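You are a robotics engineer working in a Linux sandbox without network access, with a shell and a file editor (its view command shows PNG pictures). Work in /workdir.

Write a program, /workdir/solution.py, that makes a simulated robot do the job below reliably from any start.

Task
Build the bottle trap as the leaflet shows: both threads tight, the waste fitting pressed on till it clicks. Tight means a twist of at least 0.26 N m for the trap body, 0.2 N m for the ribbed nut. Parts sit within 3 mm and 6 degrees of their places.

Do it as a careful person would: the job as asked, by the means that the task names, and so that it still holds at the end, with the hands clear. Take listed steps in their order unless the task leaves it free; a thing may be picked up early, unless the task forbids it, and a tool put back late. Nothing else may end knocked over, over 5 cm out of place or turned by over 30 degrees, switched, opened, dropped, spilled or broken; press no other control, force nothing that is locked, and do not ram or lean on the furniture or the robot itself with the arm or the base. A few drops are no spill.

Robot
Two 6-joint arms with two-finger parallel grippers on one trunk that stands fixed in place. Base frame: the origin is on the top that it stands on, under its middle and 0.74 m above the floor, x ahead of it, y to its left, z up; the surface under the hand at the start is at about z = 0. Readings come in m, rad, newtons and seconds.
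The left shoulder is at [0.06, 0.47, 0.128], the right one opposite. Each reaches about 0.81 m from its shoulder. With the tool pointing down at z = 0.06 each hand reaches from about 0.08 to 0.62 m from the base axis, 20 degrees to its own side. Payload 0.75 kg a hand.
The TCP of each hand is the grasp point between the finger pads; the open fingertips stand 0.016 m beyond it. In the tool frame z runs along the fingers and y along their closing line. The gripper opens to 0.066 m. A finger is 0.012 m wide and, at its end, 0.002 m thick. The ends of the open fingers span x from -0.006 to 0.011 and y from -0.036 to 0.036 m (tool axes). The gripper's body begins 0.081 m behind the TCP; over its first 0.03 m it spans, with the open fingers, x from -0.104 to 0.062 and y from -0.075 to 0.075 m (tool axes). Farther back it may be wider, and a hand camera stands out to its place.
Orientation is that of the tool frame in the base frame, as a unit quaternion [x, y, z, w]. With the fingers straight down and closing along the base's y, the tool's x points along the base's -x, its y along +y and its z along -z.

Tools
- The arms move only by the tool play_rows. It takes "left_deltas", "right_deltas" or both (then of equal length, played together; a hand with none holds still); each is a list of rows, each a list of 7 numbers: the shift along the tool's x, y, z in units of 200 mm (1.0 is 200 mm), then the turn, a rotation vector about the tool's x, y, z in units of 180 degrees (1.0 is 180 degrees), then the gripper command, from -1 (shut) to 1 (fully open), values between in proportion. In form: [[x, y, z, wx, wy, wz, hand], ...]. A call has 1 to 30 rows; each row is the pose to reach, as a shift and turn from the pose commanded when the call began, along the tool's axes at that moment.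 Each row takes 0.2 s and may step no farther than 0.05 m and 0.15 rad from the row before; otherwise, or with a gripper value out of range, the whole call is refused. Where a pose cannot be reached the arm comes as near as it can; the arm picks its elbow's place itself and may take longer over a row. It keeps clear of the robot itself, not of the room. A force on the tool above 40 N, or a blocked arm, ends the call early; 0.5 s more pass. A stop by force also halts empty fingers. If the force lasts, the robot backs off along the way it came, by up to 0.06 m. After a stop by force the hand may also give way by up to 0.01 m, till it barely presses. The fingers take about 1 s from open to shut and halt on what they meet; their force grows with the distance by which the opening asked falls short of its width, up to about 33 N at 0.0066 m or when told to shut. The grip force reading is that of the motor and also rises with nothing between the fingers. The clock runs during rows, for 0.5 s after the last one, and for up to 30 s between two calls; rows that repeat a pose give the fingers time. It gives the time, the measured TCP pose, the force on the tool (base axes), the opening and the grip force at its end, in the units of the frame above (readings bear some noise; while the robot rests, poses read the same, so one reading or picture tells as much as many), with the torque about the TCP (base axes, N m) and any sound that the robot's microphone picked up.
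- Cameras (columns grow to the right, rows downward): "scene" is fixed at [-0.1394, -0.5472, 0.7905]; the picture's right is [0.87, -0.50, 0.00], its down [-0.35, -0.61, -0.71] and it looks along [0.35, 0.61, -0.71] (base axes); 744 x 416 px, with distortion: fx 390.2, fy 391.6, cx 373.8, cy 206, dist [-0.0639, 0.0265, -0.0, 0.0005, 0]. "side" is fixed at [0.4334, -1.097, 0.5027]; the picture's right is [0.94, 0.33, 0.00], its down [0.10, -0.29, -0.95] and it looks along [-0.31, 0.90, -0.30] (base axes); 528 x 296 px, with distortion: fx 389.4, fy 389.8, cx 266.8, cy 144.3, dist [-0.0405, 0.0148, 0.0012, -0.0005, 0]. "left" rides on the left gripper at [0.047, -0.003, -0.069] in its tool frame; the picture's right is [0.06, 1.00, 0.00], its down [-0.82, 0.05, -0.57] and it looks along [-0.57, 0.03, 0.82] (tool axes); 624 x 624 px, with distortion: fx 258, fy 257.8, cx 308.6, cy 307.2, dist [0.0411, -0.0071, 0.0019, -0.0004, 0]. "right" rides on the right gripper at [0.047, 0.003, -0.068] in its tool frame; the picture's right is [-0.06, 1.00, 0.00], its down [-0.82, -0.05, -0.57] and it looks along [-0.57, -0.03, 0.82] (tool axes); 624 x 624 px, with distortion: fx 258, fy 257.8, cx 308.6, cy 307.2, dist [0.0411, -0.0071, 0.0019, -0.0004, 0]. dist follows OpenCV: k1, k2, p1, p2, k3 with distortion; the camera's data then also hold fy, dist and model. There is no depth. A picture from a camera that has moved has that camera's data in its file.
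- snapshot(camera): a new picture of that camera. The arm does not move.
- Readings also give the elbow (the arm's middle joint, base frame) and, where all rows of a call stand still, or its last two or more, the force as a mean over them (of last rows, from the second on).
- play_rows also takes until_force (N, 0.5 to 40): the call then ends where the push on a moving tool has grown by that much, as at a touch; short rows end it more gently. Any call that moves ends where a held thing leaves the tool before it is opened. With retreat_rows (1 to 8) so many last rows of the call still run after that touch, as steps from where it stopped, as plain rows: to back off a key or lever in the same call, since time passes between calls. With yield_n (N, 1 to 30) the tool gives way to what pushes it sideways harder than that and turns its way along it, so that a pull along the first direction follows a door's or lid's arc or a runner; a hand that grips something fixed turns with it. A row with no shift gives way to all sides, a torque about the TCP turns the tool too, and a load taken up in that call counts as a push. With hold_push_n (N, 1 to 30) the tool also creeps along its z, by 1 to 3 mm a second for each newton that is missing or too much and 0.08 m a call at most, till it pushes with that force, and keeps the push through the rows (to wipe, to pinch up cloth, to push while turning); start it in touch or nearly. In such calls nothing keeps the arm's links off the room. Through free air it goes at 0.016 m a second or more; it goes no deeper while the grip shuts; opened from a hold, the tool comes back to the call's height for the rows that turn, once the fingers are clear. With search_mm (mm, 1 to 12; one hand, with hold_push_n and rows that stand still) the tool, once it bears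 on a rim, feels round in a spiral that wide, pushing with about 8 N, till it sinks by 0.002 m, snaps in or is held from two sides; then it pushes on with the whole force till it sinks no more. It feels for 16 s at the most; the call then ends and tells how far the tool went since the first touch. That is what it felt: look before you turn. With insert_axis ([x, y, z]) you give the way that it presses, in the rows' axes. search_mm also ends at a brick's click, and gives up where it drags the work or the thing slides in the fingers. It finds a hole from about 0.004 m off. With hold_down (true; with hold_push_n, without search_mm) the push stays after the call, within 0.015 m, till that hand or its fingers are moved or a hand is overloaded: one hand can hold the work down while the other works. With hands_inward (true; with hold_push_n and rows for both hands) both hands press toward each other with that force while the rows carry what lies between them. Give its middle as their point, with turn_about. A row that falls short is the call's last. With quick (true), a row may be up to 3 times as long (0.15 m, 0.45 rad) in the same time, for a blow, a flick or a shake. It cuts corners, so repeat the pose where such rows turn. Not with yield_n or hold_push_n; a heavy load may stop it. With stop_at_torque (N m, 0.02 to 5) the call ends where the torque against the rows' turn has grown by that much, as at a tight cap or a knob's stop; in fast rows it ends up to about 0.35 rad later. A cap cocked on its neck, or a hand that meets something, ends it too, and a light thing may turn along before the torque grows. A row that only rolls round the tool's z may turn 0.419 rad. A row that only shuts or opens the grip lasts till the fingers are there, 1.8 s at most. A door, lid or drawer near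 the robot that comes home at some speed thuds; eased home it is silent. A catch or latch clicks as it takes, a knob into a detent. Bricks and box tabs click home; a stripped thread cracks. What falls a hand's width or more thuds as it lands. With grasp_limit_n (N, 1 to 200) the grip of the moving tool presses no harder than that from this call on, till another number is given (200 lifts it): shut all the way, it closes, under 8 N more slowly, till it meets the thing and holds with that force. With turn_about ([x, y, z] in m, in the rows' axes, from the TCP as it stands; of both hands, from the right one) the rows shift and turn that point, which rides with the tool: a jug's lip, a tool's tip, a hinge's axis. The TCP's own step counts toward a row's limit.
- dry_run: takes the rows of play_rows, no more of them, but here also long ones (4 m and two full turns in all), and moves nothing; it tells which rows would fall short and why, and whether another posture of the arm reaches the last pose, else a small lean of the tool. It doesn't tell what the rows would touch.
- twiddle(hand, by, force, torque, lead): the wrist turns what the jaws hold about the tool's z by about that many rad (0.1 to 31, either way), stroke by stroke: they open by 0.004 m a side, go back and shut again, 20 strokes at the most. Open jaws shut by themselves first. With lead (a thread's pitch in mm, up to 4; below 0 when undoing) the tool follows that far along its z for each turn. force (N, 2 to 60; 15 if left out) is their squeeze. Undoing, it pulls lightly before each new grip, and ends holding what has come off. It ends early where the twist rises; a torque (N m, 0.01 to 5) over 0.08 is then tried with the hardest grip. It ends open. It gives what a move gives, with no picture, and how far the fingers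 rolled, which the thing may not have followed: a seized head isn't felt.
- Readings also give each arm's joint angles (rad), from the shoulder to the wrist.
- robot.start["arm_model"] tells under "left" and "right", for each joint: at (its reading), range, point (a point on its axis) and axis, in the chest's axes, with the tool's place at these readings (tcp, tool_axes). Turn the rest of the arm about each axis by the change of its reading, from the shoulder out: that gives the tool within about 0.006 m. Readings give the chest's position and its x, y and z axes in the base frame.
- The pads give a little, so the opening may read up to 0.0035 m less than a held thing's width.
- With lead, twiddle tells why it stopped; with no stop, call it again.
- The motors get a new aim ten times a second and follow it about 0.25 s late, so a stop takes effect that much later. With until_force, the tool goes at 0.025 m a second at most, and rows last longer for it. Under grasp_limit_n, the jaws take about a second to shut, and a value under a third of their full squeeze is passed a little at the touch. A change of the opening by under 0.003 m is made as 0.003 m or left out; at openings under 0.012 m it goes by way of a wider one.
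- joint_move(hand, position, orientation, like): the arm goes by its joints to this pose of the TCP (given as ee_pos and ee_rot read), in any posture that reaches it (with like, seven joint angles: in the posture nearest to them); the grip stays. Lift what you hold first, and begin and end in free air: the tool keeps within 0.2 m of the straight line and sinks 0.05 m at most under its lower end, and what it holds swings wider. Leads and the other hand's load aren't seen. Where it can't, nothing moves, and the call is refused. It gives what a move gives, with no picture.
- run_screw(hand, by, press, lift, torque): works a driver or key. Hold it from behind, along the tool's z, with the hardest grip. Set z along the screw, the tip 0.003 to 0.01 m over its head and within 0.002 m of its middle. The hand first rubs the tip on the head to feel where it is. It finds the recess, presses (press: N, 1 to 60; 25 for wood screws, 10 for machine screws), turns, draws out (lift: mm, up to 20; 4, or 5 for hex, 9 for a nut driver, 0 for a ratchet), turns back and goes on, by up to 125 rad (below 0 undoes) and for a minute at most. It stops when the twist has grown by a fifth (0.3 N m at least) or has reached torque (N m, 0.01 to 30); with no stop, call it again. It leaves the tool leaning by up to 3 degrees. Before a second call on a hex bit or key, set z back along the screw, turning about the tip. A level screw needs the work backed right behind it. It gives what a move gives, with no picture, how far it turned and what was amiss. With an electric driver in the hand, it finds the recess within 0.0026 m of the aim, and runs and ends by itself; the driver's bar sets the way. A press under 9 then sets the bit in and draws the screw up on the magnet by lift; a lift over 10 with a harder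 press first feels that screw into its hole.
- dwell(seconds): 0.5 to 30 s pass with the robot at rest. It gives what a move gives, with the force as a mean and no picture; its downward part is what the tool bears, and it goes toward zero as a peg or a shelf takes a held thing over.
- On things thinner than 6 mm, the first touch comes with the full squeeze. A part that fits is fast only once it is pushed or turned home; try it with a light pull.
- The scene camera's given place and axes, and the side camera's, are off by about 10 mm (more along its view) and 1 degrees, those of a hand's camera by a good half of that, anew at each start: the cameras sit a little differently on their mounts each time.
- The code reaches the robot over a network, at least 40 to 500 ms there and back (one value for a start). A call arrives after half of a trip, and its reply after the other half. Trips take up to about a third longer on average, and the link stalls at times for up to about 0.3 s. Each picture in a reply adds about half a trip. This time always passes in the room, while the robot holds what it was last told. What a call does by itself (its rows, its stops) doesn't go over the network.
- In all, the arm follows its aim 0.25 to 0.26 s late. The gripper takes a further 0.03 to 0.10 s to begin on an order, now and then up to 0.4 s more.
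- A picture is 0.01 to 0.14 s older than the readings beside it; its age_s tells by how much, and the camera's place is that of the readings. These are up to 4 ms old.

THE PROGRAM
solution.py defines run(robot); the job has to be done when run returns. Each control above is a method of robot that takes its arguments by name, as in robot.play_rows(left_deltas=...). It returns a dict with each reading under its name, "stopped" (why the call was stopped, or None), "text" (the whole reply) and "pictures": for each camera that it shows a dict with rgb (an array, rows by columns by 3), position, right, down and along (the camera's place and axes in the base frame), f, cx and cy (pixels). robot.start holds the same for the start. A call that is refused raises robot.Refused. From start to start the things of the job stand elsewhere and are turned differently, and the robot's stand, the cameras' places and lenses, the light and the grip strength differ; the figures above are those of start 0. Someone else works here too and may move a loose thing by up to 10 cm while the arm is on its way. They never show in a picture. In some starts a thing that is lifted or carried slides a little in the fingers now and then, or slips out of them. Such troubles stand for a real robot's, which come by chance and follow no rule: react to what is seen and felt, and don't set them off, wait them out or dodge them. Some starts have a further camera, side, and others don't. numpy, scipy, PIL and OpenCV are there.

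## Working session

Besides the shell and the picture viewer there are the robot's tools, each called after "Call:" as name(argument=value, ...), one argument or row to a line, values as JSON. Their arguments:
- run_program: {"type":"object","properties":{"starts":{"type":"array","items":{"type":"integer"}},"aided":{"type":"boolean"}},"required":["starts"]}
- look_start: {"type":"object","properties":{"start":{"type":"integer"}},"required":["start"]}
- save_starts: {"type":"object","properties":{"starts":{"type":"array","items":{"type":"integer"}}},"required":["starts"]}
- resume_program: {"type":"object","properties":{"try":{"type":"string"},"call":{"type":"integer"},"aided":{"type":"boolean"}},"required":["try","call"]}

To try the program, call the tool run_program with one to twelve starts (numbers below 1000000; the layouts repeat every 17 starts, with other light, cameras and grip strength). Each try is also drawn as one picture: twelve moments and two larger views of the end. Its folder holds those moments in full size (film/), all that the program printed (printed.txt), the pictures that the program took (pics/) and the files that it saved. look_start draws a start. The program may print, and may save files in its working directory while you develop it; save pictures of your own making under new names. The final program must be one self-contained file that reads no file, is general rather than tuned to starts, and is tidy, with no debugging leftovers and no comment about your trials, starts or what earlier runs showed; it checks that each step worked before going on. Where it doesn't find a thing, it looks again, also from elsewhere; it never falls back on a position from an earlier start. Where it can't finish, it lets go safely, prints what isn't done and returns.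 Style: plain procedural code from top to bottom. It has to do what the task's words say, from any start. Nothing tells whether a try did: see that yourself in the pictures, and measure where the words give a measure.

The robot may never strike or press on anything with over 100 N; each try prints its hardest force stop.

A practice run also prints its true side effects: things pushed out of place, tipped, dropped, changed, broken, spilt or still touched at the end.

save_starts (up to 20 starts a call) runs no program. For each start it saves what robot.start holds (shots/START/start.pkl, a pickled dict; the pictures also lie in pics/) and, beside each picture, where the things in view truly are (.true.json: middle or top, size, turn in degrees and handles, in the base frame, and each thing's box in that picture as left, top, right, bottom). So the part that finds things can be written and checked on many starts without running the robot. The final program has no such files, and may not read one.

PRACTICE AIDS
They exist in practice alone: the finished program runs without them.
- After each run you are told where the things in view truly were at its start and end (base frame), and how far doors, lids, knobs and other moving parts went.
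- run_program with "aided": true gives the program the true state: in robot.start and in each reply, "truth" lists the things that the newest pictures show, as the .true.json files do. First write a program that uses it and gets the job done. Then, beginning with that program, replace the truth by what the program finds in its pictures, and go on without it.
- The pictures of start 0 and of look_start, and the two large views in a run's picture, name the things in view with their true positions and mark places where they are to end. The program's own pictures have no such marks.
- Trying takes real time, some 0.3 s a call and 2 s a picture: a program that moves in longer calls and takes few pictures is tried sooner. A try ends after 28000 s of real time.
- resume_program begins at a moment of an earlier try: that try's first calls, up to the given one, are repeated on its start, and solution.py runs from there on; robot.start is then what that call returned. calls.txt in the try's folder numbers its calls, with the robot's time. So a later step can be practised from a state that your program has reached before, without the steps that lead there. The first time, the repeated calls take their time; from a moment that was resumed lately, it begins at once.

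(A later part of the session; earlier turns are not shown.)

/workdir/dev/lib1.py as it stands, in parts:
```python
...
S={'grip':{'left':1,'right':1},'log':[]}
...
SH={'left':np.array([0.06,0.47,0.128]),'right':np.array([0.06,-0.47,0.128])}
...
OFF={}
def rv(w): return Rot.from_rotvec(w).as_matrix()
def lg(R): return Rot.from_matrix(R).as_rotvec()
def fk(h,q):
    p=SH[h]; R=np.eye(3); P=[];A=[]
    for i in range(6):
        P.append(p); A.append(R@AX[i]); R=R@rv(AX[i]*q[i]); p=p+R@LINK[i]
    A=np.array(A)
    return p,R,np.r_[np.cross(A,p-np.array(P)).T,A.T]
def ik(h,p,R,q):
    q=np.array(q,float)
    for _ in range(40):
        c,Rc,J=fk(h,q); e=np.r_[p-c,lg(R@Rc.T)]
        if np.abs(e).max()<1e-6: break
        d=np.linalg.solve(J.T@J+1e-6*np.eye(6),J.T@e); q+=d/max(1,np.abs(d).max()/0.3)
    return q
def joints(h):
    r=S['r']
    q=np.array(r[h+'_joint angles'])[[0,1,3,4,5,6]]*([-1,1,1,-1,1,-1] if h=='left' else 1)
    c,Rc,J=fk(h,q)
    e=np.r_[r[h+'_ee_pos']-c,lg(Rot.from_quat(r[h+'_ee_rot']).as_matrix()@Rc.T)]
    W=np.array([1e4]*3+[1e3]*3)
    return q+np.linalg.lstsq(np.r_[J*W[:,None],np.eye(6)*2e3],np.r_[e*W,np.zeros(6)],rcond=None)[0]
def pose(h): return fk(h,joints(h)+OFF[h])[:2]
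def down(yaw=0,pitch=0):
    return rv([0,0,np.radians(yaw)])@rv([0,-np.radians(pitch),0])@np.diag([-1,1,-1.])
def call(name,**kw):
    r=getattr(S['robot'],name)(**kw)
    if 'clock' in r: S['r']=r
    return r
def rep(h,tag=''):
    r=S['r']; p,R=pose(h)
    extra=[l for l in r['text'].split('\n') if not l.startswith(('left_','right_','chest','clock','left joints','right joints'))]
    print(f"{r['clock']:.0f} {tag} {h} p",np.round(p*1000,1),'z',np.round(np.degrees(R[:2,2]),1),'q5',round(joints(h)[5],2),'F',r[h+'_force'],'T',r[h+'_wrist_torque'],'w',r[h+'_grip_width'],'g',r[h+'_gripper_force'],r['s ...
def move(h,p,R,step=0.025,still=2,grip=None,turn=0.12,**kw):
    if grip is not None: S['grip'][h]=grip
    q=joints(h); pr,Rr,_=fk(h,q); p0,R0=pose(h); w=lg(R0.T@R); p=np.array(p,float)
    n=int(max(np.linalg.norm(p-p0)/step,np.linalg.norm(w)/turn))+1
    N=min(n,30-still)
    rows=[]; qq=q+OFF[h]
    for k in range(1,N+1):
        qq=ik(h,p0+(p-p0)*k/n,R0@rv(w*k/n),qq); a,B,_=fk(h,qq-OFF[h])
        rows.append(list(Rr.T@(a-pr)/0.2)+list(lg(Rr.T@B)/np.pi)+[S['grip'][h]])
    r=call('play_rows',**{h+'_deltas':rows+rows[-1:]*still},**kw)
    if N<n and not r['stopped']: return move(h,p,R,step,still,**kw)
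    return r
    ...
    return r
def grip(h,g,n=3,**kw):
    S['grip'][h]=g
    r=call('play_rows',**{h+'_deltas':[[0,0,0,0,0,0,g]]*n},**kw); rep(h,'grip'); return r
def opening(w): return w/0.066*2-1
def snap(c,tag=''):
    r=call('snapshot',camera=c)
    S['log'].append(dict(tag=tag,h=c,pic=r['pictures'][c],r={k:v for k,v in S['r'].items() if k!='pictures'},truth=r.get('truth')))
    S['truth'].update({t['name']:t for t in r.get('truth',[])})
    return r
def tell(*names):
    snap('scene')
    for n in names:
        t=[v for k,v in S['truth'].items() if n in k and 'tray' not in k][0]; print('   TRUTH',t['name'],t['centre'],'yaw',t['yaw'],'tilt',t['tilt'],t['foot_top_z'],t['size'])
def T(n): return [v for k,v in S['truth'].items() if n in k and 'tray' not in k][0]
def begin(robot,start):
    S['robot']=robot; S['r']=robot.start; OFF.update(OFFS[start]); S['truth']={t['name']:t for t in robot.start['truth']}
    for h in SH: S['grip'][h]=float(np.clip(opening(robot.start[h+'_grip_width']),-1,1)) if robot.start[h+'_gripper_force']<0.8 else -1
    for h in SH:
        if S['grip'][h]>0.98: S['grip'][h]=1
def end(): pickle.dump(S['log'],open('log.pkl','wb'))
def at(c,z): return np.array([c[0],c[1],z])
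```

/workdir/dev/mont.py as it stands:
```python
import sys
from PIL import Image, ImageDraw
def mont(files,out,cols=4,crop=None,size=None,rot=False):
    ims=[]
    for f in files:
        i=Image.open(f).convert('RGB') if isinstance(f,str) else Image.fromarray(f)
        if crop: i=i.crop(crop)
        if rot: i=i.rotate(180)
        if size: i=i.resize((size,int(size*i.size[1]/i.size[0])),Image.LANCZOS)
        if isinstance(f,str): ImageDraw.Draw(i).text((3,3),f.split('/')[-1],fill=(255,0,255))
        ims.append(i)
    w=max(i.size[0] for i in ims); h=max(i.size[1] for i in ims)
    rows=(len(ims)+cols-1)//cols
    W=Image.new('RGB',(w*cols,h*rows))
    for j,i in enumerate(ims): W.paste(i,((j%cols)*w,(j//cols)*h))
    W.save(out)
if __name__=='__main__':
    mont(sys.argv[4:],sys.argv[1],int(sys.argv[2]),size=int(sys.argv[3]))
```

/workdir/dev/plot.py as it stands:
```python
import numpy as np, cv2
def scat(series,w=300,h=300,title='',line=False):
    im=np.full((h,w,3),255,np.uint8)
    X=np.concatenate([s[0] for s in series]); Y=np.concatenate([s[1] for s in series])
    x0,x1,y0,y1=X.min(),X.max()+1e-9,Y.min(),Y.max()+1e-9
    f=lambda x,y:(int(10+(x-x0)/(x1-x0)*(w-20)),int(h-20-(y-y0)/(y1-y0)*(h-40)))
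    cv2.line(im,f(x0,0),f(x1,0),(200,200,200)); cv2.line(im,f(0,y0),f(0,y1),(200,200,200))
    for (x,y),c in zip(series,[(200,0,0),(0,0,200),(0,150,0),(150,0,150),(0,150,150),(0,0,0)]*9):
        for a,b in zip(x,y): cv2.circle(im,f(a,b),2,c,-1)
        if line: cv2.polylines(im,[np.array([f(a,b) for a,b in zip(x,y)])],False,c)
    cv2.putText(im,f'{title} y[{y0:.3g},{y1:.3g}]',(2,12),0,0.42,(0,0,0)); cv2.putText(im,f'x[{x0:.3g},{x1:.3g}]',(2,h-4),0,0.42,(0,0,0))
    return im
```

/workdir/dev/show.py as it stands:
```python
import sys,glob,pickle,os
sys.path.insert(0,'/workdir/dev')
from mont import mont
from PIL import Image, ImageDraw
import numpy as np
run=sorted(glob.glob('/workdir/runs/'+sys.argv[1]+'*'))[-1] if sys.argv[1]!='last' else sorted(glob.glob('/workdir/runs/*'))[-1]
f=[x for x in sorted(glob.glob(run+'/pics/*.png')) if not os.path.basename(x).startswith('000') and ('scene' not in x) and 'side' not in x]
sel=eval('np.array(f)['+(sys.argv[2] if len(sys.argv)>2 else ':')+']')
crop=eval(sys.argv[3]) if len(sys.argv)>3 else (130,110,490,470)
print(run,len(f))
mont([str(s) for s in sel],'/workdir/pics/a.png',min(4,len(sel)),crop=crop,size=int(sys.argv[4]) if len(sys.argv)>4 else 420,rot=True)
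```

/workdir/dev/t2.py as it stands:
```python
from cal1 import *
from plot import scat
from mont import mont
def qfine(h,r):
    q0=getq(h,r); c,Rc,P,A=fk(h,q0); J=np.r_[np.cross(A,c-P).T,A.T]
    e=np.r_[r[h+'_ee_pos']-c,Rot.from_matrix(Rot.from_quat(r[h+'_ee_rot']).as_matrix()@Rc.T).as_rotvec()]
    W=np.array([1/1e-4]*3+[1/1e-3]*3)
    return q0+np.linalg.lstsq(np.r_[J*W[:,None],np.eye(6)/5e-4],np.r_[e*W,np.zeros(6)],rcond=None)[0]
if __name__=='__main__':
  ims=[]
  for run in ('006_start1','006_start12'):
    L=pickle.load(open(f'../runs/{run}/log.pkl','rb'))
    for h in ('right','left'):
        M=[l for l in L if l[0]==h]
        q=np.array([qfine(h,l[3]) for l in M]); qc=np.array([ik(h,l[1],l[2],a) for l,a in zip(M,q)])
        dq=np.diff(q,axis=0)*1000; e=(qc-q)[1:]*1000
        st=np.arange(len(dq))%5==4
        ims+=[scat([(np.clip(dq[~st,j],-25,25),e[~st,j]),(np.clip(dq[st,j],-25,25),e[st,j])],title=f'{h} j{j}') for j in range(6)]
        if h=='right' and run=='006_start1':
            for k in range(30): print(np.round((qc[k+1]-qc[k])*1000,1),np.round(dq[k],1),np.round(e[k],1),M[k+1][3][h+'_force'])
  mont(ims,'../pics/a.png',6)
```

```bash
cd /workdir/dev; cat > t4.py <<'EOF'
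from t2 import *
import glob
def grav(h,q):
    p,R,P,A=fk(h,q)
    m=[(0.8,(P[1]+P[2])/2,1),(0.7,(P[2]+P[4])/2,2),(0.8,P[4]+R@[-0.012,0,0.09],5)]
    t=np.zeros(6)
    for mm,c,j in m:
        for i in range(j+1): t[i]+=A[i]@np.cross(c-P[i],[0,0,-9.81*mm])
    return t
ims=[]
for run in sorted(glob.glob('../runs/009*')):
    L=pickle.load(open(f'{run}/log.pkl','rb')); ser=[[] for j in range(6)]
    for h in ('right','left'):
        M=[l for l in L if l[0]==h]
        q=np.array([qfine(h,l[3]) for l in M]); qc=np.array([ik(h,l[1],l[2],a) for l,a in zip(M,q)])
        dq=np.diff(q,axis=0)*1000; e=(qc-q)[1:]*1000; g=np.array([grav(h,a) for a in q])[1:]
        for j in range(6):
            x=g[:,j] if j in (1,2,4,3) else dq[:,j]
            k=np.abs(dq[:,j])>10
            ser[j]+=[(x[dq[:,j]>10],e[dq[:,j]>10,j]),(x[dq[:,j]<-10],e[dq[:,j]<-10,j])]
            s=np.sign(dq[k,j]); A=np.c_[np.ones(k.sum()),s]
            if j==1: A=np.c_[A,g[k,j],s*np.abs(g[k,j])]
            c=np.linalg.lstsq(A,e[k,j],rcond=None)[0]; print(run[-8:],h,j,c,np.std(A@c-e[k,j]).round(1))
    ims+=[scat(ser[j],title=f'j{j}') for j in range(6)]
mont(ims,'../pics/a.png',6)
EOF
python3 t4.py
```

```text
9_start1 right 0 [0.683 3.156] 2.0
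9_start1 right 1 [-4.238  9.203 -3.121  1.586] 2.1
9_start1 right 2 [-5.313  7.653] 3.0
9_start1 right 3 [-0.057  2.65 ] 2.6
9_start1 right 4 [-0.85   4.191] 3.3
9_start1 right 5 [1.164 4.294] 3.2
9_start1 left 0 [-0.132  2.576] 1.8
9_start1 left 1 [-0.827  8.056 -3.39   1.846] 2.6
9_start1 left 2 [-7.387  7.252] 3.0
9_start1 left 3 [0.624 2.807] 2.3
9_start1 left 4 [0.132 3.294] 2.9
9_start1 left 5 [-1.058  3.476] 2.8
_start12 right 0 [1.378 1.891] 2.9
_start12 right 1 [-4.068  6.917 -3.245  1.947] 2.3
_start12 right 2 [-5.223  6.395] 3.0
_start12 right 3 [-0.208  2.18 ] 2.2
_start12 right 4 [0.061 3.25 ] 3.2
_start12 right 5 [2.565 3.593] 3.7
_start12 left 0 [0.587 2.884] 2.0
_start12 left 1 [-3.326  7.959 -2.911  1.895] 3.3
_start12 left 2 [-7.292  9.308] 4.6
_start12 left 3 [-1.104  2.811] 2.3
_start12 left 4 [-0.038  4.31 ] 4.0
_start12 left 5 [-0.36   3.056] 3.5
9_start7 right 0 [0.502 2.631] 3.4
9_start7 right 1 [-3.219  5.394 -3.109  2.12 ] 2.9
9_start7 right 2 [-6.667  8.671] 4.0
9_start7 right 3 [0.128 2.875] 2.5
9_start7 right 4 [0.101 3.443] 3.2
9_start7 right 5 [1.609 3.725] 3.8
9_start7 left 0 [0.006 2.897] 2.2
9_start7 left 1 [-4.124  2.505 -2.698  2.798] 3.4
9_start7 left 2 [-8.319  7.539] 4.0
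9_start7 left 3 [0.054 2.394] 2.2
9_start7 left 4 [1.148 2.797] 3.2
9_start7 left 5 [-1.196  2.688] 3.9
```

View /workdir/pics/a.png

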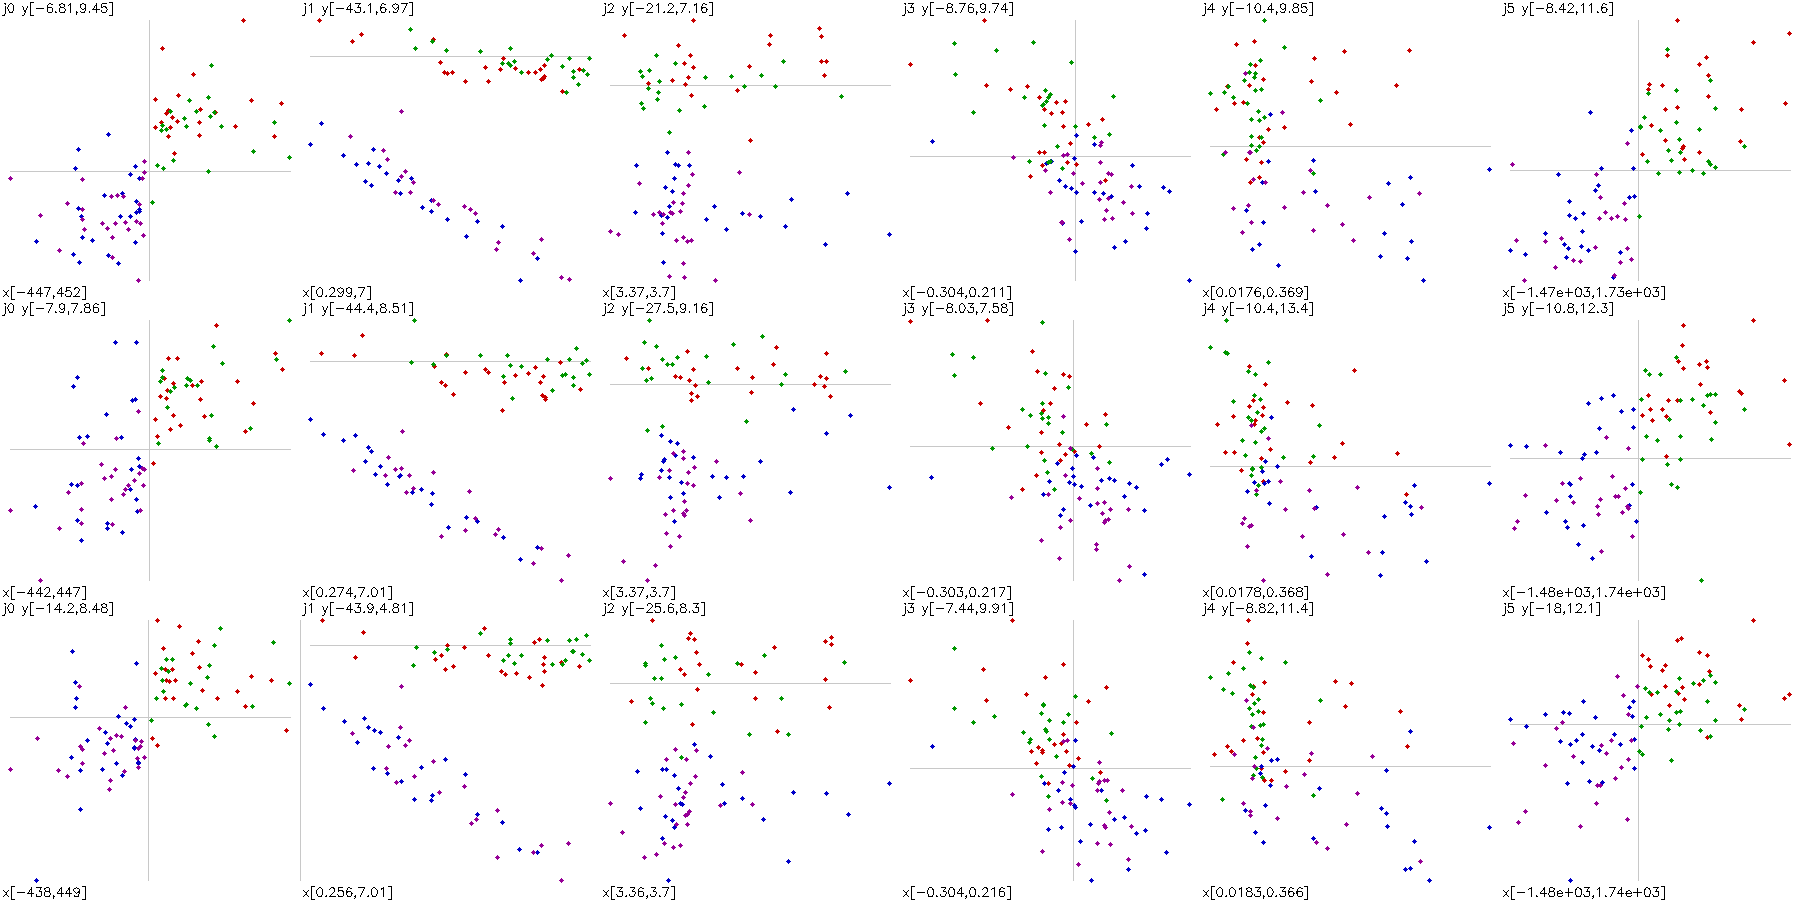

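```bash
cd /workdir; python3 - <<'EOF'
s=open('dev/lib1.py').read()
a=s.index('def move('); b=s.index('def grip(')
new='''def slack(q):
    xe=0.05955*np.cos(q[1])+0.3*np.sin(q[1]); xw=xe+0.3*np.sin(q[1]+q[2])
    g=7.4*xe+11.3*xw+0.7*np.sin(q[1]+q[2]+q[4])
    return np.array([0,-3.3-3.1*g,-6.5,0,0,0])*1e-3,np.array([2.7,7+2*abs(g),7.8,2.6,3.5,3.5])*1e-3
def play(h,aims,**kw):
    p0,R0,_=fk(h,S['aim'][h]); rows=[]
    for a in aims:
        p,R,_=fk(h,a); rows.append(list(R0.T@(p-p0)/0.2)+list(lg(R0.T@R)/np.pi)+[S['grip'][h]])
    r=call('play_rows',**{h+'_deltas':rows},**kw)
    S['aim'][h]=joints(h) if r['stopped'] else aims[-1]
    return r
def follow(h,qs,still=2,**kw):
    q=joints(h); sag,band=slack(q); s=np.clip((S['aim'][h]-q-sag)/band,-1.3,1.3); aims=[]
    big=np.abs(qs[-1]-q)
    for qk in qs:
        d=qk-q; mv=(np.abs(d)>0.3e-3)&(big>0.8e-3)
        edge=np.clip(0.75+big/0.04,0,1)
        s=np.where(mv&(s*np.sign(d)<edge),np.sign(d)*edge,s)
        s=np.where(big>0.02,np.clip(s,-1,1),s)
        sag,band=slack(qk); aims.append(qk+sag+s*band); q=qk
    return play(h,aims+aims[-1:]*still,**kw)
def move(h,p,R,step=0.025,still=2,grip=None,turn=0.11,**kw):
    if grip is not None: S['grip'][h]=grip
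    p0,R0=pose(h); w=lg(R0.T@R); p=np.array(p,float)
    n=int(max(np.linalg.norm(p-p0)/step,np.linalg.norm(w)/turn))+1
    N=min(n,30-still)
    qs=[]; qq=joints(h)+OFF[h]
    for k in range(1,N+1):
        qq=ik(h,p0+(p-p0)*k/n,R0@rv(w*k/n),qq); qs.append(qq-OFF[h])
    r=follow(h,qs,still,**kw)
    if N<n and not r['stopped']: return move(h,p,R,step,still,turn=turn,**kw)
    return r
def nudge(h,p,R):
    q=joints(h); c,Rc,J=fk(h,q+OFF[h]); e=np.r_[p-c,lg(R@Rc.T)]
    W=np.array([1,1,0.5,0.05,0.05,0.05]); C=np.array([0.02,1,0.03,0.02,0.02,0.02])
    d=np.linalg.lstsq(np.r_[J*W[:,None],np.diag(C)],np.r_[e*W,np.zeros(6)],rcond=None)[0]
    return follow(h,[q+d],2)
def go(h,p,R,tol=0.003,tries=10,**kw):
    p=np.array(p,float); E=[]
    r=move(h,p,R,**kw)
    for k in range(tries):
        c,Rc=pose(h); e=c-p; E.append(np.round(e*1000,1).tolist())
        if r['stopped']: rep(h,'STOP'); break
        if np.hypot(e[0],e[1])<tol and abs(e[2])<max(tol,0.001): break
        r=nudge(h,p,R) if np.linalg.norm(e)<0.004 else move(h,p,R)
    if S.get('verbose'): print('   go',h,p,E,np.round(np.degrees(lg(Rc@R.T)),1))
    return r
'''
s=s[:a]+new+s[b:]
s=s.replace("    for h in SH:\n        if S['grip']","    S['aim']={h:joints(h) for h in SH}\n    for h in SH:\n        if S['grip']")
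open('dev/lib1.py','w').write(s)
EOF
cat dev/lib1.py > solution.py; cat >> solution.py <<'EOF'
def run(robot):
    begin(robot,1); S['verbose']=1
    h='left'; c=T('ring')['centre']; cup=T('cup')['centre']
    R=down(-165)
    go('right',[0.25,-0.2,0.2],down(60,20),0.01)
    go('right',[0.2,-0.07,0.08],down(120,45),0.01)
    go(h,at(c,0.22),down(-80),0.01); go(h,at(c,0.22),R,0.01); go(h,at(c,0.06),R,0.001); snap(h,'above ring')
    go(h,at(c,0.025),R,0.001); rep(h); snap(h,'at ring')
    grip(h,opening(0.060)); snap(h); 
    grip(h,-1,grasp_limit_n=1); grip(h,-1); snap(h); tell('ring')
    go(h,at(c,0.04),R,0.003);go(h,at(c,0.09),R,0.003); rep(h); snap(h); tell('ring')
    R=down(-90)
    go(h,at(cup,0.09),R,0.001); snap(h); snap('right'); tell('ring')
    go(h,at(cup,0.072),R,0.0004); snap(h); snap('right'); tell('ring'); rep(h)
    end()
EOF
```

```text
(no output)
```

Call:
run_program(
  starts=[1],
  aided=true,
)

```text
start 1: the program ran to its end; ended at 105 s after 72 calls; force stops 0; side effects: trap seal is still touched; picture: runs/010_start1/film.png
truly, at the start (base frame, m): sediment cup middle [0.13, 0.022, 0.024], turned -118.0 degrees; sealing ring middle [0.088, 0.196, 0.014], turned -75.0 degrees; dip tube middle [0.266, 0.191, 0.067], turned 166.0 degrees; rubber washer middle [0.072, -0.211, 0.015], turned -75.0 degrees; waste strainer middle [0.185, -0.273, 0.021], turned -108.0 degrees; trap body middle [0.173, 0.246, 0.043], turned -75.0 degrees; ribbed nut middle [0.103, -0.291, 0.017], turned -75.0 degrees; waste fitting middle [0.199, -0.183, 0.027], turned -75.0 degrees; waste parts tray middle [0.151, -0.237, 0.007], turned -75.0 degrees; trap leaflet middle [0.481, -0.027, 0.133], turned -92.0 degrees
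truly, at the end (base frame, m): sediment cup middle [0.13, 0.022, 0.024], turned -118.0 degrees; sealing ring middle [0.137, 0.016, 0.064], turned 0.0 degrees; dip tube middle [0.266, 0.191, 0.067], turned 166.0 degrees; rubber washer middle [0.072, -0.211, 0.015], turned -75.0 degrees; waste strainer middle [0.185, -0.273, 0.021], turned -108.0 degrees; trap body middle [0.173, 0.246, 0.043], turned -75.0 degrees; ribbed nut middle [0.103, -0.291, 0.017], turned -75.0 degrees; waste fitting middle [0.199, -0.183, 0.027], turned -75.0 degrees; waste parts tray middle [0.151, -0.237, 0.007], turned -75.0 degrees; trap parts tray middle [0.156, 0.213, 0.009], turned -75.0 degrees; trap leaflet middle [0.481, -0.027, 0.133], turned -92.0 degrees
   go right [ 0.25 -0.2   0.2 ] [[0.6, -0.6, 4.6]] [ 0.4 -0.8 -0. ]
   go right [ 0.2  -0.07  0.08] [[2.0, 1.2, 4.6]] [ 0.7 -1.   0.1]
   go left [0.088 0.196 0.22 ] [[-0.6, -0.1, 1.2]] [-0.3 -0.9 -0.1]
   go left [0.088 0.196 0.22 ] [[0.9, -1.1, 0.5]] [-0.1 -0.8  0.2]
   go left [0.088 0.196 0.06 ] [[2.7, -1.0, 0.7], [2.6, -0.4, 0.4], [2.3, -0.1, -0.4], [2.1, -0.2, -0.3], [1.8, -0.7, 0.2], [1.8, -0.3, 0.1], [2.5, 0.1, -0.2], [2.5, 0.5, -0.5], [2.0, -0.5, 0.3], [2.6, -0.7, 0.5]] [ 0.2 -0.9 -0.2]
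   go left [0.088 0.196 0.025] [[3.0, -0.9, 0.5], [2.4, -0.5, 0.1], [2.3, 0.6, -0.7], [2.4, -0.2, 0.2], [2.5, -0.8, -0.1], [2.5, -0.5, -0.3], [2.7, 0.2, -0.4], [2.8, 0.4, -0.1], [3.2, -1.4, 0.5], [3.2, -1.3, 0.5]] [ 0.2 -1.1 -0.3]
48  left p [ 90.6 196.9  24.4] z [1.1 0.5] q5 1.41 F [0.7, -0.5, 1.1] T [-0.38, -0.02, -0.03] w 0.0659 g 0.0 
51 grip left p [ 90.5 197.3  24.2] z [1.1 0.6] q5 1.41 F [-0.2, 1.5, 2.4] T [-0.39, -0.04, 0.04] w 0.0601 g 0.0 
54 grip left p [ 90.5 198.6  23.5] z [1.1 0.8] q5 1.41 F [2.3, -6.8, 1.6] T [0.36, 0.13, 0.03] w 0.036 g 0.1 
55 grip left p [ 90.1 198.6  23.4] z [0.9 0.8] q5 1.42 F [-0.8, -0.2, 1.1] T [-0.01, -0.1, -0.09] w 0.032 g 1.6 
   TRUTH sealing ring [0.087, 0.197, 0.014] yaw -76.0 tilt 0 [0.012, 0.016] [0.057, 0.057, 0.004]
   go left [0.088 0.196 0.04 ] [[2.8, -1.8, 0.8], [3.4, -0.4, 0.9], [3.3, -0.8, 0.4], [3.0, -0.5, 0.3], [2.9, -0.3, 0.3]] [-0.4 -1.1 -0.1]
   go left [0.088 0.196 0.09 ] [[3.4, -0.8, -0.1], [2.9, -1.1, 0.9], [2.8, -0.5, 0.8]] [-0.2 -1.1 -0.4]
68  left p [ 90.8 195.5  90.8] z [ 1.1 -0.2] q5 1.42 F [1.1, -12.7, -1.4] T [-0.21, -0.12, -0.04] w 0.032 g 1.2 
   TRUTH sealing ring [0.087, 0.193, 0.081] yaw -75.0 tilt 1 [0.079, 0.084] [0.057, 0.057, 0.004]
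   go left [0.13  0.022 0.09 ] [[1.9, -0.5, 1.3], [2.1, -0.6, -0.8], [2.3, -0.2, -0.2], [2.3, -0.4, 0.5], [2.5, 0.1, 0.6], [2.5, 0.2, 0.3], [2.4, 0.6, -0.9], [2.7, -0.4, 0.8], [2.3, 0.7, -0.7], [2.5, 0.5, 0.0]] [ 0.5 -0.8 -0.2]
   TRUTH sealing ring [0.137, 0.017, 0.081] yaw 0.0 tilt 2 [0.078, 0.084] [0.057, 0.057, 0.004]
   go left [0.13  0.022 0.072] [[2.4, 1.0, 0.7], [2.3, 1.1, -1.4], [2.6, -0.4, 0.6], [2.7, 0.5, 0.2], [2.8, 0.6, -0.1], [2.9, 0.4, -0.6], [2.5, -1.0, 1.3], [1.6, -0.2, -0.3], [1.6, -0.1, -0.6], [2.2, -0.2, 1.3]] [ 0.6 -0.7 -0.1]
   TRUTH sealing ring [0.137, 0.016, 0.064] yaw 0.0 tilt 2 [0.061, 0.067] [0.057, 0.057, 0.004]
103  left p [132.5  21.1  73.2] z [0.8 0.4] q5 0.17 F [-1.2, 3.1, 3.0] T [-0.12, 0.05, 0.05] w 0.032 g 1.2
```

```bash
cd /workdir; python3 dev/show.py last 1:9; head -12 runs/010*/printed.txt
```

```text
/workdir/runs/010_start1 9
   go right [ 0.25 -0.2   0.2 ] [[0.6, -0.6, 4.6]] [ 0.4 -0.8 -0. ]
   go right [ 0.2  -0.07  0.08] [[2.0, 1.2, 4.6]] [ 0.7 -1.   0.1]
   go left [0.088 0.196 0.22 ] [[-0.6, -0.1, 1.2]] [-0.3 -0.9 -0.1]
   go left [0.088 0.196 0.22 ] [[0.9, -1.1, 0.5]] [-0.1 -0.8  0.2]
   go left [0.088 0.196 0.06 ] [[2.7, -1.0, 0.7], [2.6, -0.4, 0.4], [2.3, -0.1, -0.4], [2.1, -0.2, -0.3], [1.8, -0.7, 0.2], [1.8, -0.3, 0.1], [2.5, 0.1, -0.2], [2.5, 0.5, -0.5], [2.0, -0.5, 0.3], [2.6, -0.7, 0.5]] [ 0.2 -0.9 -0.2]
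   go left [0.088 0.196 0.025] [[3.0, -0.9, 0.5], [2.4, -0.5, 0.1], [2.3, 0.6, -0.7], [2.4, -0.2, 0.2], [2.5, -0.8, -0.1], [2.5, -0.5, -0.3], [2.7, 0.2, -0.4], [2.8, 0.4, -0.1], [3.2, -1.4, 0.5], [3.2, -1.3, 0.5]] [ 0.2 -1.1 -0.3]
48  left p [ 90.6 196.9  24.4] z [1.1 0.5] q5 1.41 F [0.7, -0.5, 1.1] T [-0.38, -0.02, -0.03] w 0.0659 g 0.0 
51 grip left p [ 90.5 197.3  24.2] z [1.1 0.6] q5 1.41 F [-0.2, 1.5, 2.4] T [-0.39, -0.04, 0.04] w 0.0601 g 0.0 
54 grip left p [ 90.5 198.6  23.5] z [1.1 0.8] q5 1.41 F [2.3, -6.8, 1.6] T [0.36, 0.13, 0.03] w 0.036 g 0.1 
55 grip left p [ 90.1 198.6  23.4] z [0.9 0.8] q5 1.42 F [-0.8, -0.2, 1.1] T [-0.01, -0.1, -0.09] w 0.032 g 1.6 
   TRUTH sealing ring [0.087, 0.197, 0.014] yaw -76.0 tilt 0 [0.012, 0.016] [0.057, 0.057, 0.004]
   go left [0.088 0.196 0.04 ] [[2.8, -1.8, 0.8], [3.4, -0.4, 0.9], [3.3, -0.8, 0.4], [3.0, -0.5, 0.3], [2.9, -0.3, 0.3]] [-0.4 -1.1 -0.1]
```

View /workdir/pics/a.png

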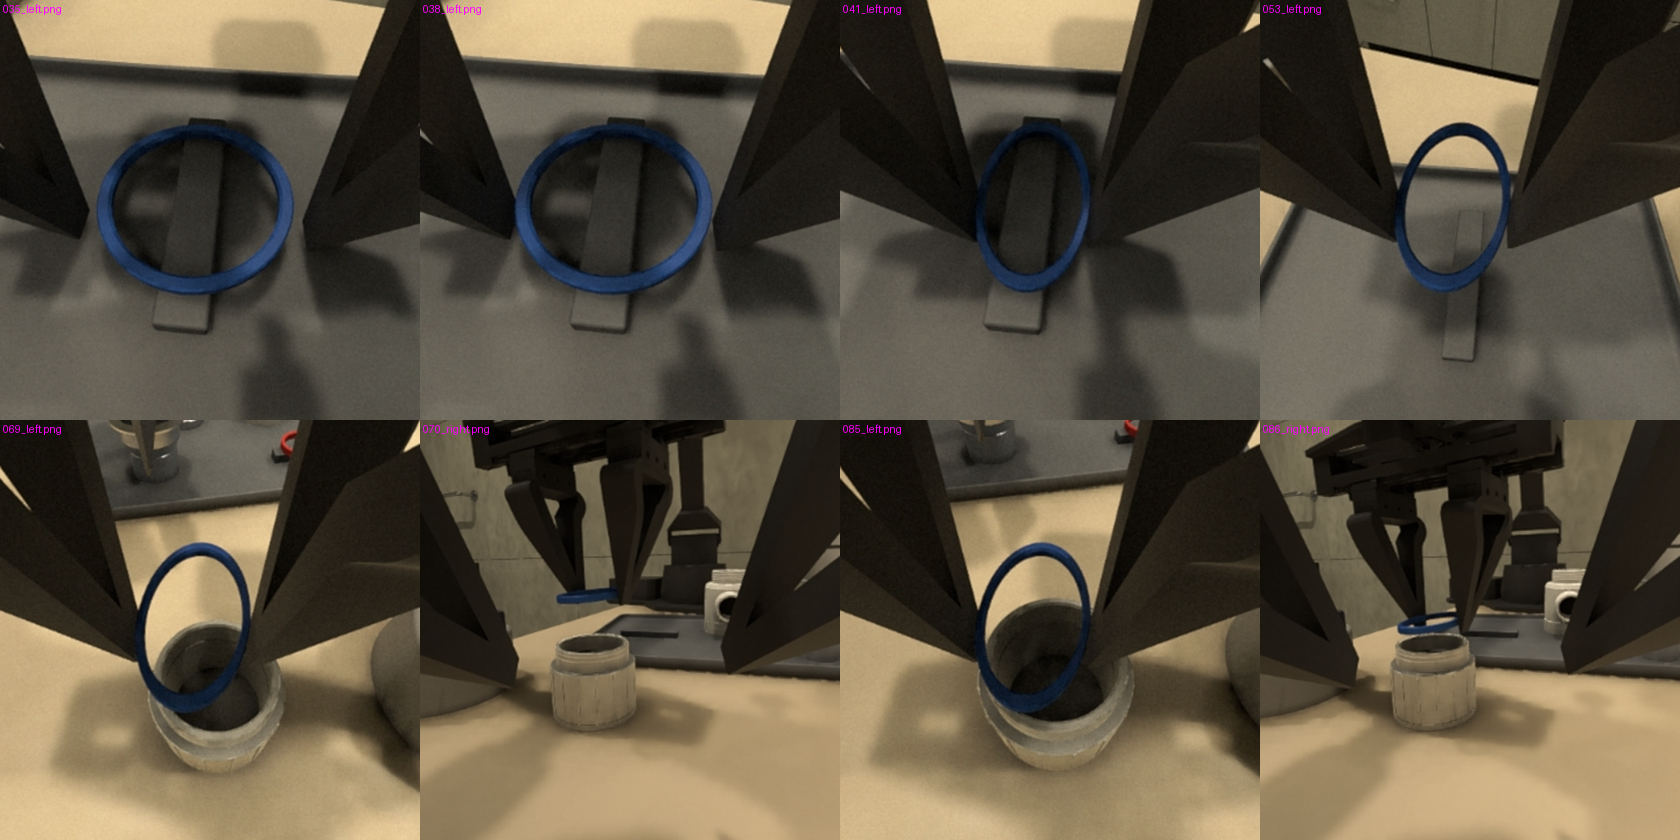

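```bash
cd /workdir/dev; cat > t5.py <<'EOF'
from cal1 import *
from mont import mont
ims=[]
for s in (1,12):
    L=pickle.load(open(f'../runs/005_start{s}/log.pkl','rb'))['log']
    for h in ('left','right'):
        m=np.mean([e['pic']['rgb'].astype(np.float32) for e in L if e['h']==h],0)
        np.save(f'mean_{s}_{h}.npy',m)
        ims.append((255*(m/255)**0.5).astype(np.uint8))
    del L
a=cv2.resize(ims[1],None,fx=2,fy=2,interpolation=cv2.INTER_CUBIC)
for x in range(0,624,50):
    for y in range(0,624,50): cv2.circle(a,(2*x,2*y),2,(255,0,255),-1)
mont([a[400:]],'../pics/a.png',1)
EOF
python3 t5.py
```

```text
(no output)
```

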